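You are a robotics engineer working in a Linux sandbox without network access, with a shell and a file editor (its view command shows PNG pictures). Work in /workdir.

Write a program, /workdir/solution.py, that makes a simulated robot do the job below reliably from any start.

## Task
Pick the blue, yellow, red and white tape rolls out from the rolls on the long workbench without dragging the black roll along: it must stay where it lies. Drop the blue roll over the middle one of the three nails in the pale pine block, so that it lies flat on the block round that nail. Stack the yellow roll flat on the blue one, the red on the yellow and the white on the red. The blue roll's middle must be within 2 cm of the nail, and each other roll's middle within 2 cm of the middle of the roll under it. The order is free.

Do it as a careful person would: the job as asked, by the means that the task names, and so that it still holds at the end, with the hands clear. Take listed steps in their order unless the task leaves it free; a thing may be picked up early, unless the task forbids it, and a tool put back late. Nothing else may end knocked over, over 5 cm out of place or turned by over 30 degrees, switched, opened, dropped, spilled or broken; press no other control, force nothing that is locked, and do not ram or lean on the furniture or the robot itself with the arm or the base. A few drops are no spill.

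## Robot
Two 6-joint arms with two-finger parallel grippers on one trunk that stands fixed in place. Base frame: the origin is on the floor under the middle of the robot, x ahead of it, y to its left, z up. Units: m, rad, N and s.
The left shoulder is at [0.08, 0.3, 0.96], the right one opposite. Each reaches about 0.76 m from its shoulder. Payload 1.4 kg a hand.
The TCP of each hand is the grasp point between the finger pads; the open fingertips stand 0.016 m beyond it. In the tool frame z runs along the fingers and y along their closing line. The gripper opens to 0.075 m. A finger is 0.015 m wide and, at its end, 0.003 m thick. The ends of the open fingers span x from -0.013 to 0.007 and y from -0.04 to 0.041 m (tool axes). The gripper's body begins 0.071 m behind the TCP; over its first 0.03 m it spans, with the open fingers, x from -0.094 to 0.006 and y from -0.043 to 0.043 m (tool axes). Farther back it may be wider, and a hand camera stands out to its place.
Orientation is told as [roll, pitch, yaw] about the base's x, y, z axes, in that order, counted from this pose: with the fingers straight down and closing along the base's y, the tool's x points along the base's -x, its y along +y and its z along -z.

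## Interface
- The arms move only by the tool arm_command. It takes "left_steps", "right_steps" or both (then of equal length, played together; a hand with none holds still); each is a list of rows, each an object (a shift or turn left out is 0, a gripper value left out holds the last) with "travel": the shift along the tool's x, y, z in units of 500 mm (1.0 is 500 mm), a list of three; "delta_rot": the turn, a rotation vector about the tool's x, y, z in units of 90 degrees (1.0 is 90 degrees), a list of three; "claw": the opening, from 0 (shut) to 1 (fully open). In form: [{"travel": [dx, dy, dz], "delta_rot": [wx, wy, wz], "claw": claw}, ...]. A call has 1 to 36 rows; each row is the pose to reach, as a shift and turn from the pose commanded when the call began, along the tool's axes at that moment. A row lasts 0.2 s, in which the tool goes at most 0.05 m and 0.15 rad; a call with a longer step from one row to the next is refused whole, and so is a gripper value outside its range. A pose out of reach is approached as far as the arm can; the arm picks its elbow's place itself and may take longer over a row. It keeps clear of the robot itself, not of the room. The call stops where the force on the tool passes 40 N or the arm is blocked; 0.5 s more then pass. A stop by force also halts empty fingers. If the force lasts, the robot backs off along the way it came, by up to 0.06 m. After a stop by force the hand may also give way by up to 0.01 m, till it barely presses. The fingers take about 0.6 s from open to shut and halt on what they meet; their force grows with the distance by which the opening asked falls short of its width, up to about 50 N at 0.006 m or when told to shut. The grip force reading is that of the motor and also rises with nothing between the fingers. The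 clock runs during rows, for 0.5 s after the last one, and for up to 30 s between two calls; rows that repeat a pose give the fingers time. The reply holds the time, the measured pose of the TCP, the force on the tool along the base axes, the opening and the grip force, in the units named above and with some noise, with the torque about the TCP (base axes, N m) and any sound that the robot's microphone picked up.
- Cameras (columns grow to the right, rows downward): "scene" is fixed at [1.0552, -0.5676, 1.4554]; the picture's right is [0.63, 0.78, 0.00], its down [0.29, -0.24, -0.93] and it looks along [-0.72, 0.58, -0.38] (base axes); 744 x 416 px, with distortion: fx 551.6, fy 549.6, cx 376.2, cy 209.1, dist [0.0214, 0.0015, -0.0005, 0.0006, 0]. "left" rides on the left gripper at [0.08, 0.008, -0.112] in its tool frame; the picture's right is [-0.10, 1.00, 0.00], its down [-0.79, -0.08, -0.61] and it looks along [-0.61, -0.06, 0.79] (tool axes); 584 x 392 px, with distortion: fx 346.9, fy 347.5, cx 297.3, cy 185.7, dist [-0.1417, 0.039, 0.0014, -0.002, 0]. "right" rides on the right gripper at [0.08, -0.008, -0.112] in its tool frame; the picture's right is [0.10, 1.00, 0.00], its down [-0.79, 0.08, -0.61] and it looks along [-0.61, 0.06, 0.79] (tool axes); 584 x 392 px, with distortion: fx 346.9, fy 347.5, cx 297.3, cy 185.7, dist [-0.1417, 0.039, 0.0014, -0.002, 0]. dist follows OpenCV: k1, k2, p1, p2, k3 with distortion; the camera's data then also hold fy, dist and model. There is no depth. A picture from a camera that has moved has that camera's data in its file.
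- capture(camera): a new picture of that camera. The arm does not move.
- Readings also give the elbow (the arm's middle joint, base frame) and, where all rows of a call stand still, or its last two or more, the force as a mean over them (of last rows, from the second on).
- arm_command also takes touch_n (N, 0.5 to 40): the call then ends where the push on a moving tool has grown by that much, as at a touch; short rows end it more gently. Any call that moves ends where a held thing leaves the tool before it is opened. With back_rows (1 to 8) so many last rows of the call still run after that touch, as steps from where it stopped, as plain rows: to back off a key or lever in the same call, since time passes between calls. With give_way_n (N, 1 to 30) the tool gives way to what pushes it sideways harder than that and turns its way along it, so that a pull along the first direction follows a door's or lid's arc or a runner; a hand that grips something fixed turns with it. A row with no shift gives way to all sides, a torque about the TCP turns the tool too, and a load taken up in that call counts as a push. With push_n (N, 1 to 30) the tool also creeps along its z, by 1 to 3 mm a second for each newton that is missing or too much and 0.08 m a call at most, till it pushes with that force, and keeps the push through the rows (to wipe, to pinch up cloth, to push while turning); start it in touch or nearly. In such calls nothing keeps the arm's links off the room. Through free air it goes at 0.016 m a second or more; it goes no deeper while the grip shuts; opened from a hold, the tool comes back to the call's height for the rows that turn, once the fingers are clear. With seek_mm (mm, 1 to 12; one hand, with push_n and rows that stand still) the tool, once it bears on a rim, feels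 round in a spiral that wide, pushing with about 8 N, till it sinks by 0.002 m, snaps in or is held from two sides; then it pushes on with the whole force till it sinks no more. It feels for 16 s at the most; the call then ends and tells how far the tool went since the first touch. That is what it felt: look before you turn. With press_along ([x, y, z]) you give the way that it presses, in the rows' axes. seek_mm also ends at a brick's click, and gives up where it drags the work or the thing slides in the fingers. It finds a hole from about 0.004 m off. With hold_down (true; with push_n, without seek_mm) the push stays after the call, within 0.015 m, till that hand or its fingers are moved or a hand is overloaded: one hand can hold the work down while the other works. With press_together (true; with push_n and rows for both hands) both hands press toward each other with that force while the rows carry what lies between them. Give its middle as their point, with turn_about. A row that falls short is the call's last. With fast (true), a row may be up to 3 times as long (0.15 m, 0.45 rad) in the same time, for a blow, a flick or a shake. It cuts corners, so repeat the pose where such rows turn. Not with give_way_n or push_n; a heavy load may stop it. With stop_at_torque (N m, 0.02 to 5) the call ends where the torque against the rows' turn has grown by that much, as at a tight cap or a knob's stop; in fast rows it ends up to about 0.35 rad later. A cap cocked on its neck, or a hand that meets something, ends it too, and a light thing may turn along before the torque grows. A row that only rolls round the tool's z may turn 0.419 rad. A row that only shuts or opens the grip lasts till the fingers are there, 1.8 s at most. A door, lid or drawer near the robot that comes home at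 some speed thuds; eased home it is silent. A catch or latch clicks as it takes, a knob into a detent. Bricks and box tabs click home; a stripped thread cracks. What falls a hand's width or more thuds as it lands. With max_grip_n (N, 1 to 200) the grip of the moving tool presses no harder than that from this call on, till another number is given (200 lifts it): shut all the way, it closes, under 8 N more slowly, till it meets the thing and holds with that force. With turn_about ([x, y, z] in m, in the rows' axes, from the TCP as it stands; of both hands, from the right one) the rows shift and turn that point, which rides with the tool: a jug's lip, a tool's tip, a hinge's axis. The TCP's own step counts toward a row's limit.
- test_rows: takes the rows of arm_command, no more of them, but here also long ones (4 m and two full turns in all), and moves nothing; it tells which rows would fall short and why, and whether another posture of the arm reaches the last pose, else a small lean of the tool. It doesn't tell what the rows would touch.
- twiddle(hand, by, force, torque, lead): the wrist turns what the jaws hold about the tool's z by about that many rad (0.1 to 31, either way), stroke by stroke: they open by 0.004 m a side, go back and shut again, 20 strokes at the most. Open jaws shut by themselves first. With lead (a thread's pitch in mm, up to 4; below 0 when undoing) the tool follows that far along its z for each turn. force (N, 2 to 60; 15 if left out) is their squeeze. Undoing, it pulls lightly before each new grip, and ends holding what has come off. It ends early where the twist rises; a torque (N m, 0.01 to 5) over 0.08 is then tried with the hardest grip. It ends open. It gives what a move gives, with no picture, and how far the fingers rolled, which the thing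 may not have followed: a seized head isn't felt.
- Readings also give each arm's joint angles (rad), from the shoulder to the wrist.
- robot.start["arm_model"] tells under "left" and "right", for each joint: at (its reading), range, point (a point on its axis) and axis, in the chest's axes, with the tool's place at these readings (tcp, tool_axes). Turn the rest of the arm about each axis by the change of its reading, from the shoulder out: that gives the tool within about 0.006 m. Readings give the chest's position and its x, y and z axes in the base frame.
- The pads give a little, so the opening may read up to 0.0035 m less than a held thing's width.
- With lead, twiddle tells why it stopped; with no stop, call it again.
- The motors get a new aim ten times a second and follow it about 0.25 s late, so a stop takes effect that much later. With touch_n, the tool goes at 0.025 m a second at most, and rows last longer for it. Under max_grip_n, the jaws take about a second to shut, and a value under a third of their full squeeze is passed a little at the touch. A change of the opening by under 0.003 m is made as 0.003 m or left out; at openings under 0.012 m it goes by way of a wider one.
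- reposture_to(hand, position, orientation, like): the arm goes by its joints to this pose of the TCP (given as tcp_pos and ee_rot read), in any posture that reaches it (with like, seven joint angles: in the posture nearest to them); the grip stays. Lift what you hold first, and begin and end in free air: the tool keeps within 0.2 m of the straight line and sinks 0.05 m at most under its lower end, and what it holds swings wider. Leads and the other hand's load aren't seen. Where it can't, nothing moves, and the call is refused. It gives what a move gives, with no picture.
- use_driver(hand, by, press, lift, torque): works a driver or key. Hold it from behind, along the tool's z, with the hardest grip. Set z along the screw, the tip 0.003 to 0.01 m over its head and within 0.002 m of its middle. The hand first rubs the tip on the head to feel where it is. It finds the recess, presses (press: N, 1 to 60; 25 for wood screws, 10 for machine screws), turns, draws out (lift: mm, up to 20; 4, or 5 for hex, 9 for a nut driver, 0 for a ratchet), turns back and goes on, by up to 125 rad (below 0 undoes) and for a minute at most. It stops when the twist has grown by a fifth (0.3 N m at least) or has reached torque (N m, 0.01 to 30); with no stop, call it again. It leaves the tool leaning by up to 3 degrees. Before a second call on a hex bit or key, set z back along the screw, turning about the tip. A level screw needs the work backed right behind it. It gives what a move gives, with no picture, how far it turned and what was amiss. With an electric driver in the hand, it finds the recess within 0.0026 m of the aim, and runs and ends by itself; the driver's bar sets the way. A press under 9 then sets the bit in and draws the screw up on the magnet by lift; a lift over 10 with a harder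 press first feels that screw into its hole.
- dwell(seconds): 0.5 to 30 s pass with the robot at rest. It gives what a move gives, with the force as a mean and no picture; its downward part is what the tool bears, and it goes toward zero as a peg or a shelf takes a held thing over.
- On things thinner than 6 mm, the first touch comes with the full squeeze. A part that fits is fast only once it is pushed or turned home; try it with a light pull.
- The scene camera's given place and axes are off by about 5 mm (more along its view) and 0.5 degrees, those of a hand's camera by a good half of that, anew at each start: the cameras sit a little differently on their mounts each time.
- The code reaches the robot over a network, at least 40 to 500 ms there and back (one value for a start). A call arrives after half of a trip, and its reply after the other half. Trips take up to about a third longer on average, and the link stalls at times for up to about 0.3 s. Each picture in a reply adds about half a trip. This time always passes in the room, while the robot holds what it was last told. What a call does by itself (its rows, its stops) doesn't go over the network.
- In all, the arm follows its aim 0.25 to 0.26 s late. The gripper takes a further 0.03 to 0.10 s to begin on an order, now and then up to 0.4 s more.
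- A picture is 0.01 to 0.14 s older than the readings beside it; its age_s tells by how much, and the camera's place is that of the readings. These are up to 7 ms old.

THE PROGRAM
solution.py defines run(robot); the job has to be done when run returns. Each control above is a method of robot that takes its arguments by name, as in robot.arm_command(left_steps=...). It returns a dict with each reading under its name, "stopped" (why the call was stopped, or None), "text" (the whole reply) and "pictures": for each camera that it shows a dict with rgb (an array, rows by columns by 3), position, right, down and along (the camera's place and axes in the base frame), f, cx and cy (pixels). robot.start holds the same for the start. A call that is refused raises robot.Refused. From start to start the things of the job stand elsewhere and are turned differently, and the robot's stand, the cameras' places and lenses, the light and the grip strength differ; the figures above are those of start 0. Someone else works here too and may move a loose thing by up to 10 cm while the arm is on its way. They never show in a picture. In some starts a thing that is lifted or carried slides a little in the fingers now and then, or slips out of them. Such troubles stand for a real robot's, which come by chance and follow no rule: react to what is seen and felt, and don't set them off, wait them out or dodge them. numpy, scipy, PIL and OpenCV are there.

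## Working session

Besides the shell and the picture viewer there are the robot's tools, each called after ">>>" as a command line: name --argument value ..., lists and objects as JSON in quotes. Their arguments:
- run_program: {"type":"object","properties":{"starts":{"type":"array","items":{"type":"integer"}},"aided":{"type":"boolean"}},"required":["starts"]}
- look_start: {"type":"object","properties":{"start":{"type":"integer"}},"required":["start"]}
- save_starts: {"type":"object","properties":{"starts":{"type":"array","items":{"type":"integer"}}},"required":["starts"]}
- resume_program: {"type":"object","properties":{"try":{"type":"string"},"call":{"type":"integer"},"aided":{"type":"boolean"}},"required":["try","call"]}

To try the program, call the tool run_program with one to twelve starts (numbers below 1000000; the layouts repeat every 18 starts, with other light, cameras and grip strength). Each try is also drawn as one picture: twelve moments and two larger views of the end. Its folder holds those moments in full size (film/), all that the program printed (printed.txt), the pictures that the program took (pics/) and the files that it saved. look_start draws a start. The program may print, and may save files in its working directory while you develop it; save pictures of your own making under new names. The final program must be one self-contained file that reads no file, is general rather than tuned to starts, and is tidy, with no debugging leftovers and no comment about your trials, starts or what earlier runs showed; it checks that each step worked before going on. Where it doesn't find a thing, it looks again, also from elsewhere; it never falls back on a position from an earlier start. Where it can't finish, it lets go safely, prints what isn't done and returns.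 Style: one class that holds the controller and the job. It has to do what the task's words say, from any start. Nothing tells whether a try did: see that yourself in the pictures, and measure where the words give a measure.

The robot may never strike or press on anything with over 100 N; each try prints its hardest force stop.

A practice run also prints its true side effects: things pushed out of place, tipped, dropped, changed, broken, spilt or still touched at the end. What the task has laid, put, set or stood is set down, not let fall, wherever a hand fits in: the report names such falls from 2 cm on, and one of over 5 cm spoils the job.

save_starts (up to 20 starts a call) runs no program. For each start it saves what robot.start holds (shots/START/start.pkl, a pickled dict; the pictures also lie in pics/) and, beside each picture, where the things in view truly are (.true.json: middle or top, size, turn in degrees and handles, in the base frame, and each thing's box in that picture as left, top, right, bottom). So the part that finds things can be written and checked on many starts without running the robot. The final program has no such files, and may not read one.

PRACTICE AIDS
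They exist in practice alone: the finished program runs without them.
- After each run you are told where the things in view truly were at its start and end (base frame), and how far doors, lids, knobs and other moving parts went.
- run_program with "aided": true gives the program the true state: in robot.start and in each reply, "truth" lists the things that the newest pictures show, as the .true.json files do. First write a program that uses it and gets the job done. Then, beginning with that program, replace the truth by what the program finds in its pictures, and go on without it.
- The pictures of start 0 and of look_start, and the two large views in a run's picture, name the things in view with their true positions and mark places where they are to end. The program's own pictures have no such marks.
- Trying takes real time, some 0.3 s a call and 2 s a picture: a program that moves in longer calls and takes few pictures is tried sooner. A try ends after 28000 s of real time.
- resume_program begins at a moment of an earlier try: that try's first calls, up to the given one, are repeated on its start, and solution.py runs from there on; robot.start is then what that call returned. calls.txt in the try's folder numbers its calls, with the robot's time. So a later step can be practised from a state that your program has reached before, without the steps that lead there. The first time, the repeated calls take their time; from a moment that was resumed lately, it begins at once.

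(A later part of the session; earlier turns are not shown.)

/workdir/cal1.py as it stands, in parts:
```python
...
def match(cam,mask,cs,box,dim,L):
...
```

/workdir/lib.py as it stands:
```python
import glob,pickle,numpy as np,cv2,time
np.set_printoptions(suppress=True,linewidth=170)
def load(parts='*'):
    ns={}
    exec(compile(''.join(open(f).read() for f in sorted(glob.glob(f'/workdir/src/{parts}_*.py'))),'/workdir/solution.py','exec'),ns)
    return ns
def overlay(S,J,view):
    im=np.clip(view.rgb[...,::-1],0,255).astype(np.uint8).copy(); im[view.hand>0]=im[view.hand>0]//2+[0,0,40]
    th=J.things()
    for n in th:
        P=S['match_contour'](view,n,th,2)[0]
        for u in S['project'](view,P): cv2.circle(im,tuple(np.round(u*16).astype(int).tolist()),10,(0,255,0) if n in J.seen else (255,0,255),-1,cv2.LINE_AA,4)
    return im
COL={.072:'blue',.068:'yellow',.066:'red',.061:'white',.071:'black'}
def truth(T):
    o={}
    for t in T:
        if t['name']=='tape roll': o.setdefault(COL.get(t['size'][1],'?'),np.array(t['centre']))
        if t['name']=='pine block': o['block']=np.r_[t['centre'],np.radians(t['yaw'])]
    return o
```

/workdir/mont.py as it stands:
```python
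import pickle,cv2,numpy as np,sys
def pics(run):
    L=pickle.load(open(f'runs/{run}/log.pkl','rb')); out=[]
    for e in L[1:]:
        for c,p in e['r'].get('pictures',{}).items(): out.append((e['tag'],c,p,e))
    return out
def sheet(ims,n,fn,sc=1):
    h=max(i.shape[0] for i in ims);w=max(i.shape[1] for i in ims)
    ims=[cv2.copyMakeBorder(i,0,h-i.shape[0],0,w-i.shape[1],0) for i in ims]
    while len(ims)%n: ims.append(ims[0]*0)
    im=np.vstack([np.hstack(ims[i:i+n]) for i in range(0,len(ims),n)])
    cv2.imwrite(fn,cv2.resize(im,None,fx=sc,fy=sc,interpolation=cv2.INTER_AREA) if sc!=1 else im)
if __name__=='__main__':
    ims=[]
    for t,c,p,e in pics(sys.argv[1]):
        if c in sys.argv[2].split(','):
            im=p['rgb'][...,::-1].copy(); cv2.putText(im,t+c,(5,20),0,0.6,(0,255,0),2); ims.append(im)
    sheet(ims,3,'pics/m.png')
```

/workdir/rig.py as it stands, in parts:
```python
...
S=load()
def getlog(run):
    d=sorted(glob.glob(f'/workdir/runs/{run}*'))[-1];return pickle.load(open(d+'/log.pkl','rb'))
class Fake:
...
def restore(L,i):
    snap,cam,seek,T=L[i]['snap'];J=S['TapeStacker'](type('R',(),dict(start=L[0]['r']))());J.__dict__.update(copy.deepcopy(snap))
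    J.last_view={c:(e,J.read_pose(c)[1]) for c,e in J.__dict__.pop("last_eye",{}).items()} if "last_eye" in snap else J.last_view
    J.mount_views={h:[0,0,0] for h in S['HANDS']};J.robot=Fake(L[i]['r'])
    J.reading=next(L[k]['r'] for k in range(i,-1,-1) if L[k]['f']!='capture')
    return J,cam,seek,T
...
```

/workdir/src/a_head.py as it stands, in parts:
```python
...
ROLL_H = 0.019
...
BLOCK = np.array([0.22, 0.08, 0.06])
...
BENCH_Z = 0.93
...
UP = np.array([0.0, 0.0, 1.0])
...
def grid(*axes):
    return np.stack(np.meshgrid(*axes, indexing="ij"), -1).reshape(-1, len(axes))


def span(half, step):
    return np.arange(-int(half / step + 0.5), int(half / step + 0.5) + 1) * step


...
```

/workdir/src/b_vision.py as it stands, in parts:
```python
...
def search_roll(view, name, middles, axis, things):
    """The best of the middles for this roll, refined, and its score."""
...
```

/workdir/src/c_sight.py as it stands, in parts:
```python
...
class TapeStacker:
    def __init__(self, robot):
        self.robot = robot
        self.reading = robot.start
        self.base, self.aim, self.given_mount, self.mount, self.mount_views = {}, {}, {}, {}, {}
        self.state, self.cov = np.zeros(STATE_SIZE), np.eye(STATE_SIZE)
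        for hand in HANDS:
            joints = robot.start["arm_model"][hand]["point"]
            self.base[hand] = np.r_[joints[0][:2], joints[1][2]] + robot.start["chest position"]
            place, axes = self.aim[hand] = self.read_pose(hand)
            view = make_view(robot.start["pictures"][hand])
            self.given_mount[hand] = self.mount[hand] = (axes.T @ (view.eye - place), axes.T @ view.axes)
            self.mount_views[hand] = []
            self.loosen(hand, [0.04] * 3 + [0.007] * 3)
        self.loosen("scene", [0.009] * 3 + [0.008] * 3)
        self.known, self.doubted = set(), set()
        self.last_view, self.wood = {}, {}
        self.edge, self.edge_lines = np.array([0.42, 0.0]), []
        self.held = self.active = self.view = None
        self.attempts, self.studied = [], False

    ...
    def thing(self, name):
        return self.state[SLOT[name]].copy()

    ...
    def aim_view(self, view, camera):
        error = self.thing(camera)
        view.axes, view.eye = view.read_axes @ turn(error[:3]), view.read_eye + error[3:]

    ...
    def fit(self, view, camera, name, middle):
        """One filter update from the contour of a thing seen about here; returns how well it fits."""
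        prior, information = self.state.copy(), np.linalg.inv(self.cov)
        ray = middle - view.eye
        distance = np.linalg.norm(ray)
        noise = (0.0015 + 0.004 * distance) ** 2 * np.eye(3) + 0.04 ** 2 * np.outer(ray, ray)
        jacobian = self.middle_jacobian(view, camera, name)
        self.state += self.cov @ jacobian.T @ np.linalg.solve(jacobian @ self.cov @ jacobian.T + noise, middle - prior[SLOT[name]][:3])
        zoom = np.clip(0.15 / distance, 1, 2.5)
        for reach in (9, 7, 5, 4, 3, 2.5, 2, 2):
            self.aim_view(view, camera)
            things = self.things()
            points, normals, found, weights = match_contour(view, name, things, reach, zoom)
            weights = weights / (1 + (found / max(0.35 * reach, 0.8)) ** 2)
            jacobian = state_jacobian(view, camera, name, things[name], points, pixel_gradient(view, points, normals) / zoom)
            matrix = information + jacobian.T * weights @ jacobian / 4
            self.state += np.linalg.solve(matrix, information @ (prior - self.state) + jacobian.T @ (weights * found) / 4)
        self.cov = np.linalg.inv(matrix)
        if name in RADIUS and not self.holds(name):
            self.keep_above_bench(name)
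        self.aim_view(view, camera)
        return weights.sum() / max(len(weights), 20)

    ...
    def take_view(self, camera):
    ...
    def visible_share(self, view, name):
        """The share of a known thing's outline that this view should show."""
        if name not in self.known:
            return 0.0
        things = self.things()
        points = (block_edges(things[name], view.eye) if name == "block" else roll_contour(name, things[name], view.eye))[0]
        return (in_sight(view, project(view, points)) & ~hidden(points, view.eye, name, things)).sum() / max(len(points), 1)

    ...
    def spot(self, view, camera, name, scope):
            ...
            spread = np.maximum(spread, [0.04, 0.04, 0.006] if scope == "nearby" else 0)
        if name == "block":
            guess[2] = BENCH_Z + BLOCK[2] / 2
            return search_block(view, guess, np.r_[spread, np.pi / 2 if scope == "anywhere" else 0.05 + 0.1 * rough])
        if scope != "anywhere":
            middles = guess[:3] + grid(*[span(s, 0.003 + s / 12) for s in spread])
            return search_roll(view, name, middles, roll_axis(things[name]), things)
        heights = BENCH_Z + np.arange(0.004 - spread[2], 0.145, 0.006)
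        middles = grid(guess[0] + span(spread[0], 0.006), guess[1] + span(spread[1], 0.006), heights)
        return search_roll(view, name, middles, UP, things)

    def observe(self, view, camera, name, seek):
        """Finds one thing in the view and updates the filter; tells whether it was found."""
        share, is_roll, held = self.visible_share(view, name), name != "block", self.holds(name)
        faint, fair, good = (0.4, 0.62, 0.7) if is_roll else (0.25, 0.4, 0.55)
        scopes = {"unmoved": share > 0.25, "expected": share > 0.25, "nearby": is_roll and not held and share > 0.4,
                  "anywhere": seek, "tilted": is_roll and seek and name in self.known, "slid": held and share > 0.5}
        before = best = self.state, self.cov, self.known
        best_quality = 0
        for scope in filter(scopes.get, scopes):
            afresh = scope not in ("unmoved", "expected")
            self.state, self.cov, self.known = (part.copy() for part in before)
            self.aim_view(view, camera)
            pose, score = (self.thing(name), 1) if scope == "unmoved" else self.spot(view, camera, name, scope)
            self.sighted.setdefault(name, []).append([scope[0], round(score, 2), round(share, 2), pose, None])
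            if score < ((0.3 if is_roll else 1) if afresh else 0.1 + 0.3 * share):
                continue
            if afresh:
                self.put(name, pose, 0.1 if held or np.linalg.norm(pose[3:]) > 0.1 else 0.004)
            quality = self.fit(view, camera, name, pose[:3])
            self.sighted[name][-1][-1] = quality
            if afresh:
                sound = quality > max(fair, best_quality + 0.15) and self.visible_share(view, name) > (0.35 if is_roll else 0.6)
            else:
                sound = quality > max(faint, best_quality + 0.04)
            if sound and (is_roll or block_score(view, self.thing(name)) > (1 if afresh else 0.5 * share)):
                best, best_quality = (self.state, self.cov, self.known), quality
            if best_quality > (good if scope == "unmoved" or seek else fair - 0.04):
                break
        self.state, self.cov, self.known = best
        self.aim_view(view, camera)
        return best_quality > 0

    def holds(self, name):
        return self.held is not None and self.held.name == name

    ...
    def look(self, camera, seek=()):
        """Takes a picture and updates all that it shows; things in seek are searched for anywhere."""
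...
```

View /workdir/pics/m.png

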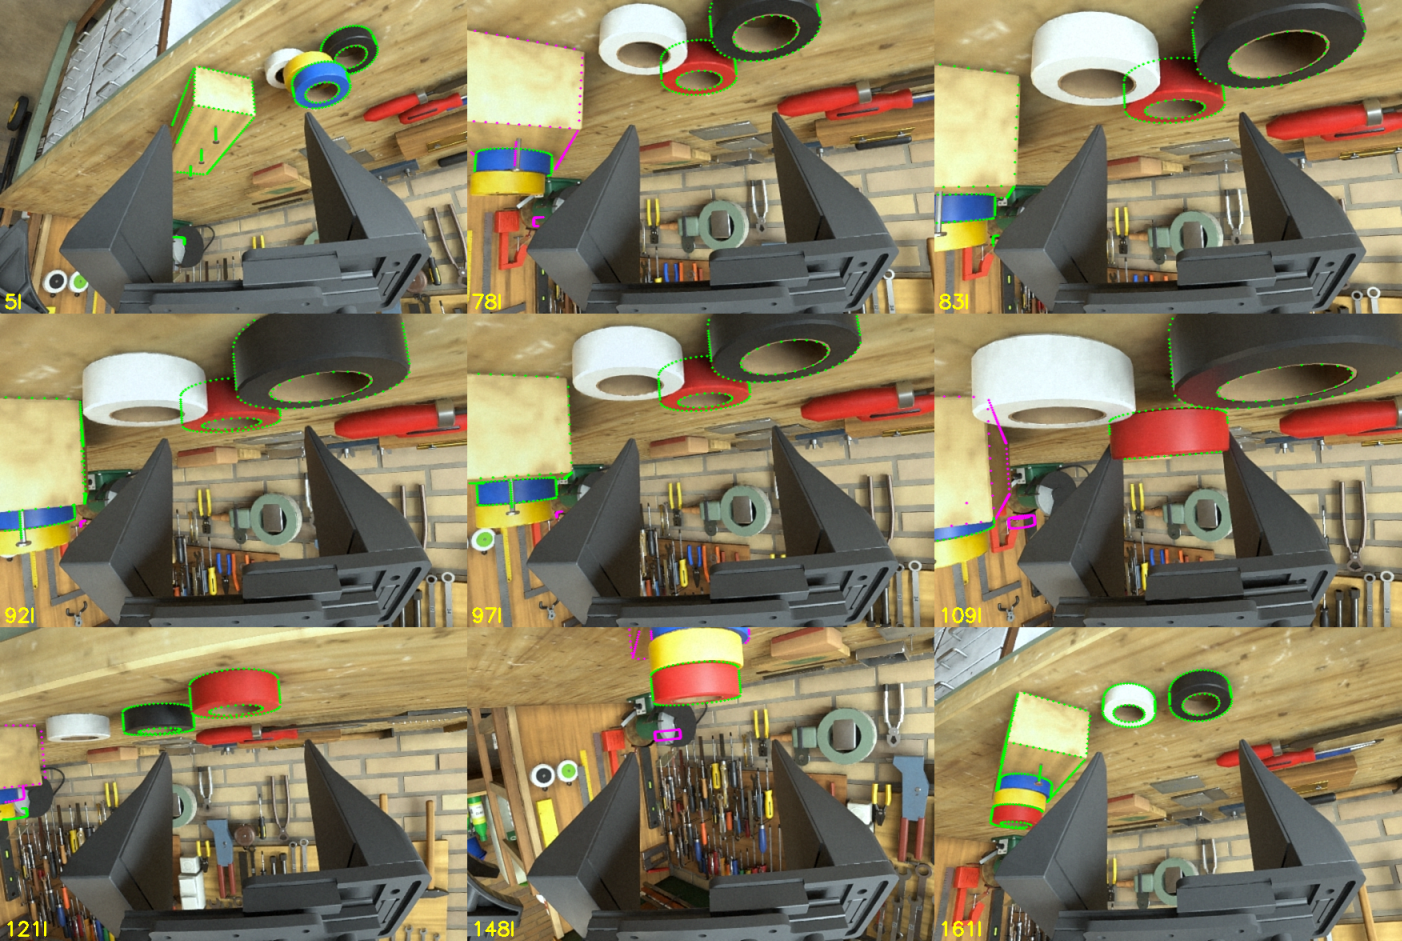

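```bash
cd /workdir && cat rig.py | head -60; cat t_look.py; python3 - <<'E'
import glob,re,collections
af=collections.defaultdict(list); weak=[]
for f in sorted(glob.glob('runs/01[3-6]*/notes.txt')):
    for line in open(f):
        m=re.match(r'\[(\d+)\] look ([lr]) (.*)',line)
        if not m: continue
        for part in m.group(3).split():
            n,rest=part.split(':')
            if n.startswith('blo') or n.endswith('!'): continue
            X=[(x[0],*map(int,x[1:].split('/'))) for x in rest.split(',')]
            best=max(X,key=lambda x:x[3])
            if best[0] in 'at': af[n].append((best[3],best[1],f[5:-10],m.group(1)))
            if best[0]=='u' and best[3]<62: weak.append((n,best[3],best[2],[x[1] for x in X if x[0]=='e'],f[5:-10],m.group(1)))
for n in af: print(n,len(af[n]),sorted(af[n])[:14])
print(len(weak)); 
for w in sorted(weak,key=lambda w:(w[3] or [999])[0]-(10+.3*w[2]))[:45]: print(w)
E
```

```text
from lib import *
from mont import sheet
import copy,sys,os
S=load()
def getlog(run):
    d=sorted(glob.glob(f'/workdir/runs/{run}*'))[-1];return pickle.load(open(d+'/log.pkl','rb'))
class Fake:
    def __init__(s,r): s.r=r
    def capture(s,camera): return s.r
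def restore(L,i):
    snap,cam,seek,T=L[i]['snap'];J=S['TapeStacker'](type('R',(),dict(start=L[0]['r']))());J.__dict__.update(copy.deepcopy(snap))
    J.last_view={c:(e,J.read_pose(c)[1]) for c,e in J.__dict__.pop("last_eye",{}).items()} if "last_eye" in snap else J.last_view
    J.mount_views={h:[0,0,0] for h in S['HANDS']};J.robot=Fake(L[i]['r'])
    J.reading=next(L[k]['r'] for k in range(i,-1,-1) if L[k]['f']!='capture')
    return J,cam,seek,T
def detail(J,cam,name,z=2.5):
    v=J.view;im=np.ascontiguousarray(J.robot.r['pictures'][cam]['rgb'][...,::-1]);th=J.things()
    zoom=np.clip(0.15/np.linalg.norm(th[name][:3]-v.eye),1,2.5)
    P,N,f,w=S['match_contour'](v,name,th,2,zoom);w=w/(1+(f/.8)**2);U=S['project'](v,P)
    u=S['project'](v,th[name][:3]);h=np.array([120,80]) if z==2.5 else (np.array([300,200])/z).astype(int);o=np.clip(u,h,v.size-h).astype(int)-h
    im=cv2.resize(im[o[1]:o[1]+2*h[1],o[0]:o[0]+2*h[0]],(600,400),interpolation=cv2.INTER_CUBIC)
    for a,ww in zip(U,w): cv2.circle(im,tuple(np.round(((a-o+.5)*z-.5)*16).astype(int).tolist()),28,(0,int(255*min(1,2*ww)),int(255*min(1,2-2*ww))),-1,cv2.LINE_AA,4)
    cv2.putText(im,'%s %.2f n%d'%(name,w.mean() if len(w) else 0,len(w)),(5,392),0,.7,(255,255,0),2);return im
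import os; os.environ['OMP_NUM_THREADS']=os.environ['OPENBLAS_NUM_THREADS']='1'
from rig import *
from multiprocessing import Pool
cv2.setNumThreads(1)
def errs(J,T): return {n:J.thing(n)[:3]-T[n][:3] for n in S['THINGS'] if n in J.known and n in T}
def go(a):
    d,mode=a;L=pickle.load(open(d+'/log.pkl','rb'));out=[];rng=np.random.default_rng(1)
    for i,e in enumerate(L[:250]):
        if 'snap' not in e: continue
        J,cam,seek,T=restore(L,i)
        if not T or cam=='scene': continue
        E=errs(J,T);hn=J.held.name if J.held else None
        E.pop(hn,None)
        if len(E)>2 and max(np.linalg.norm(x-np.median(list(E.values()),0)) for x in E.values())>.009: continue
        moved=None
        if mode=='moved':
            if len(E)<5: continue
            v=J.take_view(cam);J,cam,seek,T=restore(L,i);J.aim_view(v,cam)
            cand=[n for n in E if J.visible_share(v,n)>.35]
            for _ in range(20):
                if not cand: break
                n=cand[rng.integers(len(cand))];r=rng.choice([.015,.03,.06,.1]);t=rng.uniform(0,7);old=J.thing(n);new=old.copy();new[:2]+=r*np.array([np.cos(t),np.sin(t)])
                J.state[S['SLOT'][n]]=new
                if J.visible_share(v,n)>.4 and (n=='block' or min(S['distance_to'](new[:3]+[0,0,.001],m,J.thing(m)) for m in E if m!=n)>.005): moved=(n,r);break
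                J.state[S['SLOT'][n]]=old
            if not moved: continue
            sh0=J.visible_share(v,moved[0])
        t0=time.time();seen=J.look(cam,seek);dt=time.time()-t0
        E=errs(J,T);ref=np.median([x for n,x in E.items() if n!=hn and not(moved and n==moved[0])] or [np.zeros(3)],0)
        for n in S['THINGS']:
            if n not in T or (moved and n!=moved[0]): continue
            out.append(dict(run=d[5:],i=i,n=n,held=n==hn,seen=n in seen,share=sh0 if moved else J.visible_share(J.view,n),err=np.linalg.norm(E[n]-ref) if n in E else 0,moved=moved and moved[1],seek=n in seek,dt=dt,
               log=' '.join(f"{x[0]}{x[1]*100:.0f}/{(x[4] or 0)*100:.0f}" for x in J.sighted.get(n,[])),q=max([x[4] or 0 for x in J.sighted.get(n,[])[:1]],default=0)))
    return out
if __name__=='__main__':
    mode=sys.argv[1];runs=sorted(glob.glob('runs/'+(sys.argv[2] if len(sys.argv)>2 else '01[01]')+'_start*'))
    R=sum(Pool(2).map(go,[(d,mode) for d in runs],1),[]);pickle.dump(R,open(f'look_{mode}.pkl','wb'))
    print('dt %.2f'%np.mean([r['dt'] for r in R]))
    for n in S['THINGS']:
        X=[r for r in R if r['n']==n and r['share']>.35]
        if mode=='true':
            print(n,len(X),'unseen',sum(not r['seen'] for r in X),'unseen60',sum(not r['seen'] and r['share']>.6 for r in X),'gross',sum(r['err']>.008 and not r['held'] for r in R if r['n']==n),'err',np.round(np.percentile([r['err']*1e3 for r in X if not r['held']],[50,95]),1),'q',np.round(np.percentile([r['q'] for r in X if not r['seek']],[1,5,25,50]),2))
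        else:
            print(n,' | '.join('%d: n%d wrong %d found %d q90 %.2f'%(m*1e3,len(Y),sum(r['seen'] and r['err']>.008 for r in Y),sum(r['seen'] and r['err']<=.008 for r in Y),np.percentile([r['q'] for r in Y] or [0],90)) for m in(.015,.03,.06,.1) for Y in [[r for r in X if r['moved']==m]]))
blu 38 [(64, 76, '015_start102', '32'), (90, 71, '016_start49', '5'), (90, 100, '014_start54321', '5'), (91, 69, '014_start9010', '5'), (91, 85, '015_start101', '58'), (92, 68, '015_start9010', '5'), (92, 100, '015_start102', '5'), (93, 95, '013_start1001', '5'), (93, 97, '016_start44', '5'), (93, 98, '014_start10031', '5'), (93, 99, '016_start40', '5'), (93, 99, '016_start48', '5'), (93, 100, '013_start3003', '5'), (93, 100, '016_start51', '5')]
yel 39 [(85, 35, '014_start8116', '5'), (86, 50, '016_start41', '5'), (86, 53, '015_start102', '10'), (86, 55, '016_start49', '7'), (87, 56, '014_start4016', '5'), (88, 38, '015_start8116', '5'), (88, 56, '014_start11010', '5'), (89, 51, '014_start10031', '5'), (89, 96, '015_start9010', '91'), (91, 35, '016_start44', '5'), (91, 47, '016_start48', '5'), (91, 55, '013_start1001', '5'), (91, 60, '013_start108', '5'), (91, 64, '014_start7007', '5')]
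whi 38 [(66, 46, '016_start48', '5'), (70, 50, '014_start777', '7'), (71, 45, '016_start42', '5'), (73, 47, '015_start102', '5'), (90, 53, '014_start10031', '5'), (90, 65, '015_start9010', '7'), (91, 64, '016_start41', '5'), (92, 48, '013_start1001', '5'), (92, 63, '013_start3003', '5'), (93, 47, '016_start49', '7'), (93, 50, '016_start40', '5'), (93, 51, '014_start5017', '5'), (93, 53, '015_start101', '10'), (93, 60, '014_start4016', '5')]
bla 39 [(64, 30, '014_start4016', '5'), (65, 53, '016_start47', '183'), (73, 34, '016_start46', '102'), (73, 47, '014_start9010', '16'), (75, 33, '014_start7007', '5'), (75, 51, '015_start102', '5'), (76, 35, '016_start43', '5'), (76, 74, '014_start4016', '55'), (77, 52, '014_start54321', '7'), (78, 34, '013_start3003', '7'), (78, 46, '014_start10031', '5'), (78, 49, '014_start6006', '7'), (78, 51, '016_start49', '7'), (79, 37, '013_start2002', '5')]
red 37 [(83, 31, '016_start48', '25'), (89, 84, '015_start104', '121'), (93, 31, '014_start11010', '10'), (93, 37, '013_start3003', '12'), (94, 31, '016_start40', '19'), (94, 42, '016_start43', '10'), (95, 32, '013_start2002', '10'), (95, 35, '016_start51', '10'), (95, 39, '016_start41', '12'), (95, 40, '013_start108', '10'), (95, 54, '016_start46', '10'), (96, 33, '015_start101', '37'), (96, 35, '015_start105', '10'), (96, 36, '014_start54321', '10')]
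100
('bla', 44, 52, [-38], '014_start4016', '21')
('bla', 60, 72, [0], '015_start101', '125')
('bla', 61, 67, [0], '015_start101', '142')
('whi', 57, 61, [0], '015_start9010', '99')
('whi', 49, 31, [-8], '016_start48', '83')
('bla', 59, 41, [-4], '016_start43', '72')
('red', 49, 65, [6], '016_start48', '60')
('bla', 59, 57, [5], '014_start6006', '64')
('bla', 60, 67, [8], '015_start105', '80')
('bla', 57, 50, [3], '016_start47', '101')
('bla', 54, 26, [-4], '013_start3003', '57')
('bla', 52, 38, [0], '014_start6006', '72')
('whi', 50, 38, [0], '016_start48', '105')
('bla', 57, 47, [3], '016_start43', '141')
('bla', 56, 48, [4], '015_start101', '83')
('bla', 60, 54, [6], '014_start6006', '120')
('bla', 44, 34, [0], '015_start9010', '99')
('whi', 60, 31, [0], '014_start8116', '30')
('whi', 43, 31, [0], '016_start48', '90')
('whi', 43, 31, [0], '016_start48', '101')
('bla', 60, 66, [11], '016_start43', '64')
('bla', 57, 54, [8], '015_start101', '77')
('bla', 61, 44, [5], '015_start105', '89')
('red', 41, 27, [0], '015_start104', '84')
('red', 46, 26, [0], '016_start42', '110')
('red', 44, 52, [8], '013_start2002', '42')
('yel', 54, 53, [9], '016_start42', '74')
('bla', 58, 50, [9], '015_start101', '79')
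('blu', 50, 38, [6], '015_start105', '69')
('bla', 55, 67, [15], '015_start101', '103')
('bla', 61, 47, [10], '016_start47', '53')
('whi', 50, 100, [26], '015_start105', '152')
('red', 52, 53, [12], '014_start54321', '39')
('whi', 61, 55, [13], '014_start11010', '100')
('whi', 61, 34, [8], '014_start5017', '32')
('bla', 53, 42, [11], '015_start103', '97')
('red', 47, 32, [8], '016_start48', '75')
('bla', 56, 47, [13], '013_start3003', '138')
('red', 55, 28, [8], '014_start11010', '68')
('whi', 61, 74, [22], '013_start3003', '63')
('yel', 56, 100, [30], '014_start10031', '55')
('red', 43, 40, [12], '016_start40', '58')
('red', 58, 60, [18], '016_start48', '35')
('bla', 61, 45, [14], '013_start1001', '87')
('bla', 60, 67, [21], '016_start47', '91')
```

```bash
cd /workdir && cat > t_track.py <<'E'
from rig import *
import sys
# per run: jumps in the believed place of each roll that were not caused by carrying
for d in sorted(glob.glob('runs/'+sys.argv[1]+'_start*')):
    L=pickle.load(open(d+'/log.pkl','rb'));last={};out=[]
    for i,e in enumerate(L):
        if 'dbg' not in e or 'snap' not in e: continue
        held=e['snap'][0]['held'];th=e['dbg']['things']
        for n in S['THINGS']:
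            if n not in th: continue
            if n in last and np.linalg.norm(th[n][:3]-last[n])>.02 and not (held and held.name==n) and n not in e['snap'][0]['doubted']-{'black'}-set(e['snap'][2]): out.append(f"{i}:{n}{np.round(last[n],3)}>{np.round(th[n][:3],3)}")
            last[n]=th[n][:3]
    print(d[5:],*out)
E
python3 t_track.py '01[346]'
```

```text
013_start1001
013_start108
013_start2002
013_start3003
014_start10031
014_start11010
014_start250000
014_start4016 55:black[0.794 0.13  1.047]>[0.615 0.128 0.94 ]
014_start5017
014_start54321
014_start6006
014_start7007
014_start777
014_start8116
014_start9010
014_start99999
016_start40
016_start41
016_start42 27:yellow[0.556 0.128 0.958]>[0.574 0.119 0.958]
016_start43
016_start44
016_start45
016_start46 102:black[0.565 0.281 0.939]>[0.809 0.186 1.022]
016_start47 183:black[0.568 0.239 0.939]>[0.86  0.172 1.004]
016_start48 161:white[ 0.812 -0.485  1.073]>[0.55  0.046 0.939]
016_start49
016_start50
016_start51
```

```bash
cd /workdir && grep -n "look\|plan\|SETB" runs/016_start46/notes.txt | awk -F'[][]' '$2>=88 && $2<=112' | cut -c1-210; echo; grep -n "look\|plan\|SETB" runs/016_start47/notes.txt | awk -F'[][]' '$2>=170' | cut -c1-210; python3 show.py 016_start46 94-106 0.8
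```

```text
134:[91] look l whi:u100/100/73 bla:u100/80/77 blo:u100/28/56
139:[93] look l whi:u100/100/75 red:u100/100/84 yel:u100/30/95
142:[95] look l whi:u100/100/66,e77/100/71 red:u100/91/79 yel:u100/33/93
145:[97] look l whi:u100/100/71 red:u100/58/77 yel:u100/48/85
150:[100] look l whi:u100/100/90 red:u100/51/92
153:[102] look l whi:u100/100/91 blu:u100/52/91 yel:u100/52/91 red:u100/52/86 blo:u100/91/54,e149/91/54,a141/91/55 bla:a25/0/0,t34/0/73

257:[173] look l whi:u100/100/77 bla:u100/100/87 blu:u100/42/89 blo:u100/70/34,e60/70/34 yel:u100/27/93
262:[175] look l whi:u100/100/91 red:u100/100/92
265:[177] look l whi:u100/100/90 red:u100/100/91 yel:u100/29/96
272:[181] look l whi:u100/100/89 red:u100/53/96
275:[183] look l whi:u100/100/92 red:u100/53/90 blu:u100/52/93 yel:u100/52/90 blo:u100/70/47,e115/70/47,a115/70/47 bla:a28/0/0,t53/0/65
```

View /workdir/pics/m.png

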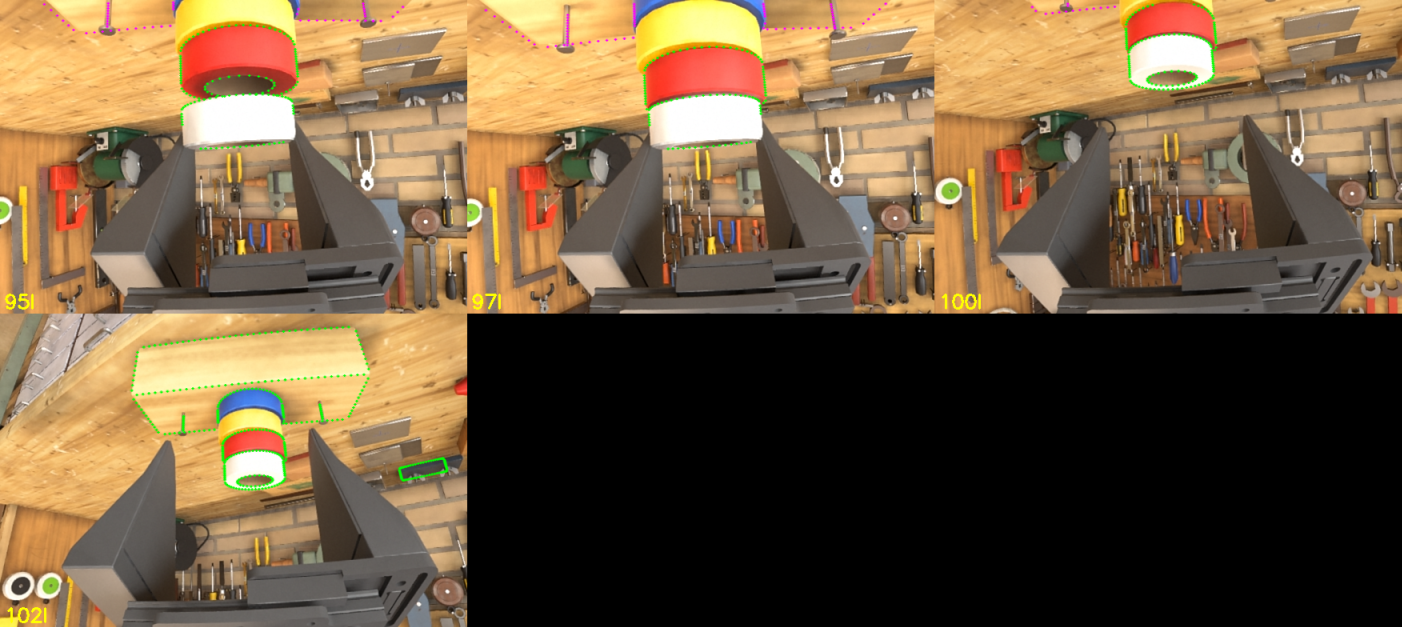

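```bash
cd /workdir && cp -r src old/src_016 && python3 - <<'E'
import re
p='src/c_sight.py';s=open(p).read()
s=s.replace("self.known, self.doubted = set(), set()","self.known, self.doubted, self.unproven = set(), set(), set()")
s=s.replace("""        middles = grid(guess[0] + span(spread[0], 0.006), guess[1] + span(spread[1], 0.006), heights)
        return search_roll(view, name, middles, UP, things)
""","""        middles = grid(guess[0] + span(spread[0], 0.006), guess[1] + span(spread[1], 0.006), heights)
        low = middles[:, 2] < BENCH_Z + 3 * ROLL_H + spread[2]
        over_block = np.linalg.norm(middles[:, :2] - self.thing("block")[:2], axis=1) < BLOCK[0] / 2 + 0.03
        return search_roll(view, name, middles[low | over_block], UP, things)
""")
s=s.replace('''        """Finds one thing in the view and updates the filter; tells whether it was found."""
        share, is_roll, held = self.visible_share(view, name), name != "block", self.holds(name)
''','''        """Finds one thing in the view and updates the filter; tells whether it was found.

        A roll that a search of the whole bench turns up with a poor fit counts only once another view agrees.
        """
        share, is_roll, held = self.visible_share(view, name), name != "block", self.holds(name)
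        seek = seek and (share > 0.35 or name not in self.known - self.doubted - self.unproven)
''')
s=s.replace("""        best_quality = 0
        for scope""","""        best_quality, best_scope = 0, None
        for scope""")
s=s.replace("best, best_quality = (self.state, self.cov, self.known), quality","best, best_quality, best_scope = (self.state, self.cov, self.known), quality, scope")
s=s.replace("""        self.aim_view(view, camera)
        return best_quality > 0
""","""        self.aim_view(view, camera)
        if is_roll and best_scope in ("anywhere", "tilted") and best_quality < 0.82:
            self.unproven.add(name)
        elif best_quality > fair:
            self.unproven.discard(name)
        return best_quality > 0 and name not in self.unproven
""")
open(p,'w').write(s)
E
cat > t_survey.py <<'E'
import os; os.environ['OMP_NUM_THREADS']=os.environ['OPENBLAS_NUM_THREADS']='1'
from rig import *
from multiprocessing import Pool
cv2.setNumThreads(1)
def go(d):
    L=pickle.load(open(d+'/log.pkl','rb'));notes=open(d+'/notes.txt').read()
    import re;end=int(re.search(r'\[(\d+)\] plan',notes).group(1))
    idx=[i for i,e in enumerate(L[:end+1]) if 'snap' in e and e['snap'][1]!='scene']
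    J,cam,seek,T=restore(L,idx[0]);seen=set();out=[]
    for i in idx:
        cam=L[i]['snap'][1];J.mount=L[i]['snap'][0]['mount'];J.robot=Fake(L[i]['r']);J.reading=next(L[k]['r'] for k in range(i,-1,-1) if L[k]['f']!='capture')
        miss=set(S['THINGS'])-seen;seen|=J.look(cam,miss)
        out.append(f'{i}:'+','.join(n[:3]+'%d'%(100*max([x[4] or 0 for x in J.sighted.get(n,[])],default=0))+('' if n in seen else '!') for n in miss if i!=idx[0] or n not in seen))
    ref=L[idx[-1]]['dbg']['things']
    return d[5:],out,'MISSING %s'%(set(S['THINGS'])-seen) if len(seen)<6 else '',[(n,np.round(J.thing(n)[:3],3)) for n in J.known if np.linalg.norm(J.thing(n)[:3]-ref[n][:3])>.008]
if __name__=='__main__':
    for r in Pool(2).imap(go,sorted(glob.glob('runs/'+sys.argv[1]+'_start*'))): print(r[0],*[o for o in r[1] if o[-1]!=':'],r[2],r[3] or '',flush=True)
E
time python3 t_survey.py '01[3-6]'
```

```text
013_start1001 5:red0! 7:red0! 10:red0! 12:red0! 16:red0! 19:red0! 22:red0! 25:red0! 28:red0! 31:red0! 34:red37! 37:red97  
013_start108 5:red0! 7:red0! 10:red95  
013_start2002 5:red0!,bla79! 7:red55!,bla77 10:red95  
013_start3003 5:red0!,bla0! 7:red0!,bla78! 10:red0!,bla0! 12:red93,bla77  
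014_start10031 5:red0!,bla76! 7:red0!,bla76 10:red0! 12:red97  [('red', array([0.653, 0.056, 0.939]))]
014_start11010 5:red0!,bla80! 7:red0!,bla79 10:red92  
014_start250000 5:red0! 7:red0! 10:red97  
014_start4016 5:red0!,bla79! 7:red36!,bla69 10:red94  [('black', array([0.613, 0.127, 0.939]))]
014_start5017 5:red0!,bla81! 7:red0!,bla80 10:red92  
014_start54321 5:red0!,bla78! 7:red0!,bla75 10:red95  
014_start6006 5:red0!,bla79! 7:red0!,bla77 10:red0! 12:red98  
014_start7007 5:red0!,bla75! 7:red0!,bla74 10:red0! 12:red97  
014_start777 5:red0!,yel0!,whi72!,bla78! 7:red38!,bla79,yel0!,whi70 10:red94,yel91  
014_start8116 5:red0!,bla80! 7:red32!,bla79 10:red97  
014_start9010 5:red0!,yel94!,whi0!,bla0! 7:red43!,bla79!,yel93,whi94 10:red0!,bla90 12:red96  
014_start99999 5:red0!,bla80! 7:red47!,bla78 10:red97  
015_start101 5:red0!,bla0! 7:red57!,bla0! 10:red0!,bla0! 12:red0!,bla0! 16:red44!,bla0! 19:red0!,bla0! 22:red31!,bla0! 25:red0!,bla0! 28:red0!,bla0! 31:red0!,bla0! 34:red0!,bla0! 37:red95,bla49! MISSING {'black'} 
015_start102 5:red0!,yel0!,whi73!,bla75! 7:red40!,bla75,yel0!,whi73 10:red0!,yel85 12:red97  [('red', array([0.604, 0.056, 0.939]))]
015_start103 5:red0!,bla0! 7:red24!,bla83 10:red96  
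015_start104 5:red0!,bla80! 7:red55!,bla83 10:red95  
015_start105 5:red0!,bla78! 7:red0!,bla78 10:red95  
015_start106 5:red0!,bla81! 7:red34!,bla79 10:red96  
015_start8116 5:red0!,bla81! 7:red28!,bla80 10:red96  
015_start9010 5:red0!,yel94!,whi0!,bla0! 7:red46!,bla79!,yel94,whi90 10:red0!,bla88 12:red96  
016_start40 5:red0! 7:red0! 10:red0! 12:red92  
016_start41 5:red0!,bla79! 7:red0!,bla81 10:red0! 12:red95  
016_start42 5:red0!,yel0!,whi71!,bla78! 7:red0!,bla74,yel90!,whi70 10:red96,yel92  
016_start43 5:red0!,bla76! 7:red0!,bla76 10:red94  
016_start44 5:red0! 7:red43! 10:red96  
016_start45 5:red0! 7:red0! 10:red96  
016_start46 5:red0! 7:red47! 10:red94  
016_start47 5:red0!,bla81! 7:red0!,bla82 10:red0! 12:red0! 16:red0! 19:red0! 22:red0! 25:red0! 28:red0! 31:red0! 34:red37! 37:red97  
016_start48 5:red0! 7:red34! 10:red0! 12:red50! 16:red0! 19:red0! 22:red33! 25:red98  [('white', array([0.551, 0.044, 0.94 ]))]
016_start49 5:red0!,yel0!,whi0!,bla0! 7:red0!,bla77!,yel86,whi93 10:red96,bla80  
016_start50 5:red0!,bla0! 7:red46!,bla39! 10:red95,bla0! 12:bla0! 16:bla78! 19:bla0! 22:bla33! 25:bla0! 28:bla80! MISSING {'black'} 
016_start51 5:red0!,bla80! 7:red0!,bla80 10:red95  
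real	0m56.582s
user	1m45.089s
sys	0m5.774s
```

```bash
cd /workdir && grep -n "look\|plan\|SETB" runs/016_start50/notes.txt | awk -F'[][]' '$2<=36' | cut -c1-210; echo; grep -n "look\|plan\|SETB" runs/015_start101/notes.txt | awk -F'[][]' '$2<=42' | cut -c1-210; python3 show.py 016_start50 5,7,10,12,16,19,22,25,28 0.8
```

```text
3:[3] look s blo!:a173/0/59
6:[5] look l blo:u100/87/39,e104/87/48,a103/87/51 blu:a96/0/94 yel:a69/0/97 red!:a24/0/0 whi:a69/0/97 bla!:a27/0/0
10:[7] look l blu:u100/100/94 whi:u100/56/96 blo:u100/100/62 yel:u100/45/98 red!:a48/0/46 bla!:a48/0/40
16:[10] look r blu:u100/100/94 whi:u100/66/86 yel:u100/52/91 blo:u100/61/61 red:a47/0/96 bla!:a25/0/0
20:[12] look r blu:u100/100/94 whi:u100/63/84 red:u100/58/97 yel:u100/52/90 blo:u100/27/66 bla!:a32/0/28
24:[14] look s 
27:[16] look l blu:u100/100/91 whi:u100/59/95 yel:u100/48/95 blo:u100/83/71 red:u100/31/97 bla!:a43/0/78
32:[19] look r red:u100/55/78 yel:u100/51/94 blu:u100/54/96 whi:u100/49/92 blo:u100/88/53,e165/88/53 bla!:a47/0/35
37:[22] look l blo:u100/54/68 bla!:a24/0/0
42:[25] look r blu:u100/100/85 red:u100/48/68,e7/48/0,n6/48/0 blo:u100/89/48,e107/89/48 yel:u100/40/83 bla!:a21/0/0
47:[28] look l blu:u100/91/94 whi:u100/56/94 yel:u100/46/93 blo:u100/63/58 bla:a33/0/80
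48:[28] plan blue left [48. -7.] None 0.99 0.0
52:[31] look l blu:u100/100/94 bla:u100/50/73 yel:u100/49/95 whi:u100/37/93 blo:u100/61/65
54:[33] look l blu:u100/100/94 yel:u100/47/94 bla:u100/44/76 whi:u100/33/93 blo:u100/51/59
57:[36] look l blu:u100/100/92 bla:u100/60/77 yel:u100/51/94 whi:u100/47/91 blo:u100/43/49,e40/43/49

3:[3] look s blo!:a183/0/70
7:[5] look l blo:u100/76/35,e77/76/35,a71/76/0 blu:a86/0/96 yel:a67/0/94 red!:a30/0/53 whi!:a17/0/0 bla!:a7/0/0
12:[7] look l blu:u100/100/94 blo:u100/95/48,e163/95/48 yel:u100/43/95 red!:a35/0/59 whi!:a18/0/0 bla!:a2/0/0
19:[10] look r blu:u100/100/96 yel:u100/51/92 blo:u100/71/63 red!:a14/0/0 whi:a53/0/93 bla!:a32/0/47
24:[12] look r blu:u100/100/95 whi:u100/58/84 yel:u100/52/92 blo:u100/33/71 red!:a22/0/0 bla!:a34/0/22
29:[14] look s 
33:[16] look l blu:u100/100/94 whi:u100/55/91 blo:u100/84/47,e151/84/47 yel:u100/43/94 red!:a46/0/43 bla!:a8/0/0
39:[19] look r blu:u100/100/95 yel:u100/52/92 whi:u100/46/89 blo:u100/45/66 red!:a17/0/0 bla!:a22/0/0
45:[22] look l blu:u100/92/89 whi:u100/58/89 yel:u100/46/93 blo:u100/85/35,e87/85/36 red!:a31/0/32 bla!:a11/0/0
51:[25] look r blu:u100/64/95 yel:u100/49/91 whi:u100/36/93 blo:u100/63/64 red!:a24/0/0 bla!:a45/0/35
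57:[28] look l blo:u100/58/60 red!:a15/0/0 bla!:a-4/0/0
63:[31] look r blu:u100/100/91 blo:u100/91/47,e143/91/46 yel:u100/29/94 red!:a-45/0/0 bla!:a15/0/0
69:[34] look l blu:u100/78/93 whi:u100/54/91 yel:u100/46/93 blo:u100/47/39,e59/47/40 red!:a39/0/26 bla!:a6/0/0
75:[37] look r blu:u100/94/87 whi:u100/69/72 yel:u100/53/90 red:a33/0/96 bla:a49/0/86
77:[37] plan blue left [ 50. -12.] None 0.99 0.0
83:[41] look l blu:u100/100/94 bla:u100/36/79 blo:u100/64/54,e134/64/54 yel:u100/35/86 whi:u100/30/98
```

View /workdir/pics/m.png

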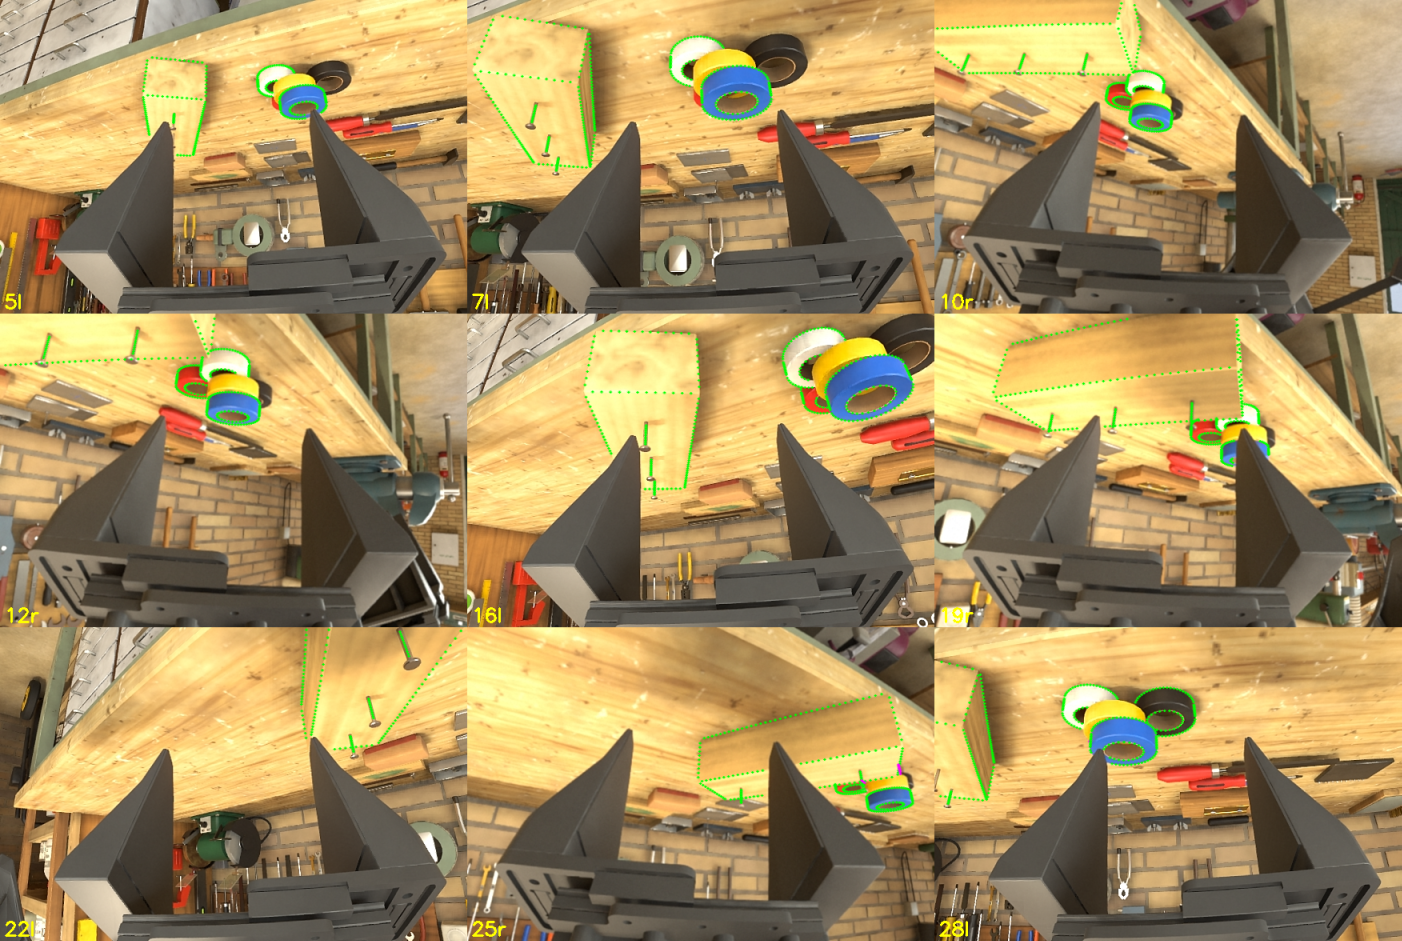

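```bash
cd /workdir && cat > t_bm.py <<'E'
from rig import *
ims=[]
for a in sys.argv[1:]:
    run,i,name=a.split(':');i=int(i);L=getlog(run);J,cam,seek,T=restore(L,i);v=J.take_view(cam)
    im=np.ascontiguousarray(L[i]['r']['pictures'][cam]['rgb'][...,::-1]);m=cv2.cvtColor((v.colours[name]*255).astype(np.uint8),cv2.COLOR_GRAY2BGR)
    print(a,np.round(J.wood[cam],2));ims+=[im[:230],m[:230]]
sheet(ims,4,'pics/m.png',.7)
E
python3 t_bm.py 016_start50:5:black 016_start50:7:black 015_start101:5:black 015_start101:7:black 015_start103:5:black 013_start3003:5:black 016_start44:5:black 016_start49:5:black
```

```text
016_start50:5:black [ 0.19 -0.48  5.38]
016_start50:7:black [ 0.2  -0.48  5.36]
015_start101:5:black [ 0.08 -0.32  4.53]
015_start101:7:black [ 0.08 -0.32  4.53]
015_start103:5:black [ 0.2  -0.43  5.08]
013_start3003:5:black [ 0.23 -0.45  5.2 ]
016_start44:5:black [ 0.26 -0.46  5.18]
016_start49:5:black [ 0.25 -0.49  5.16]
```

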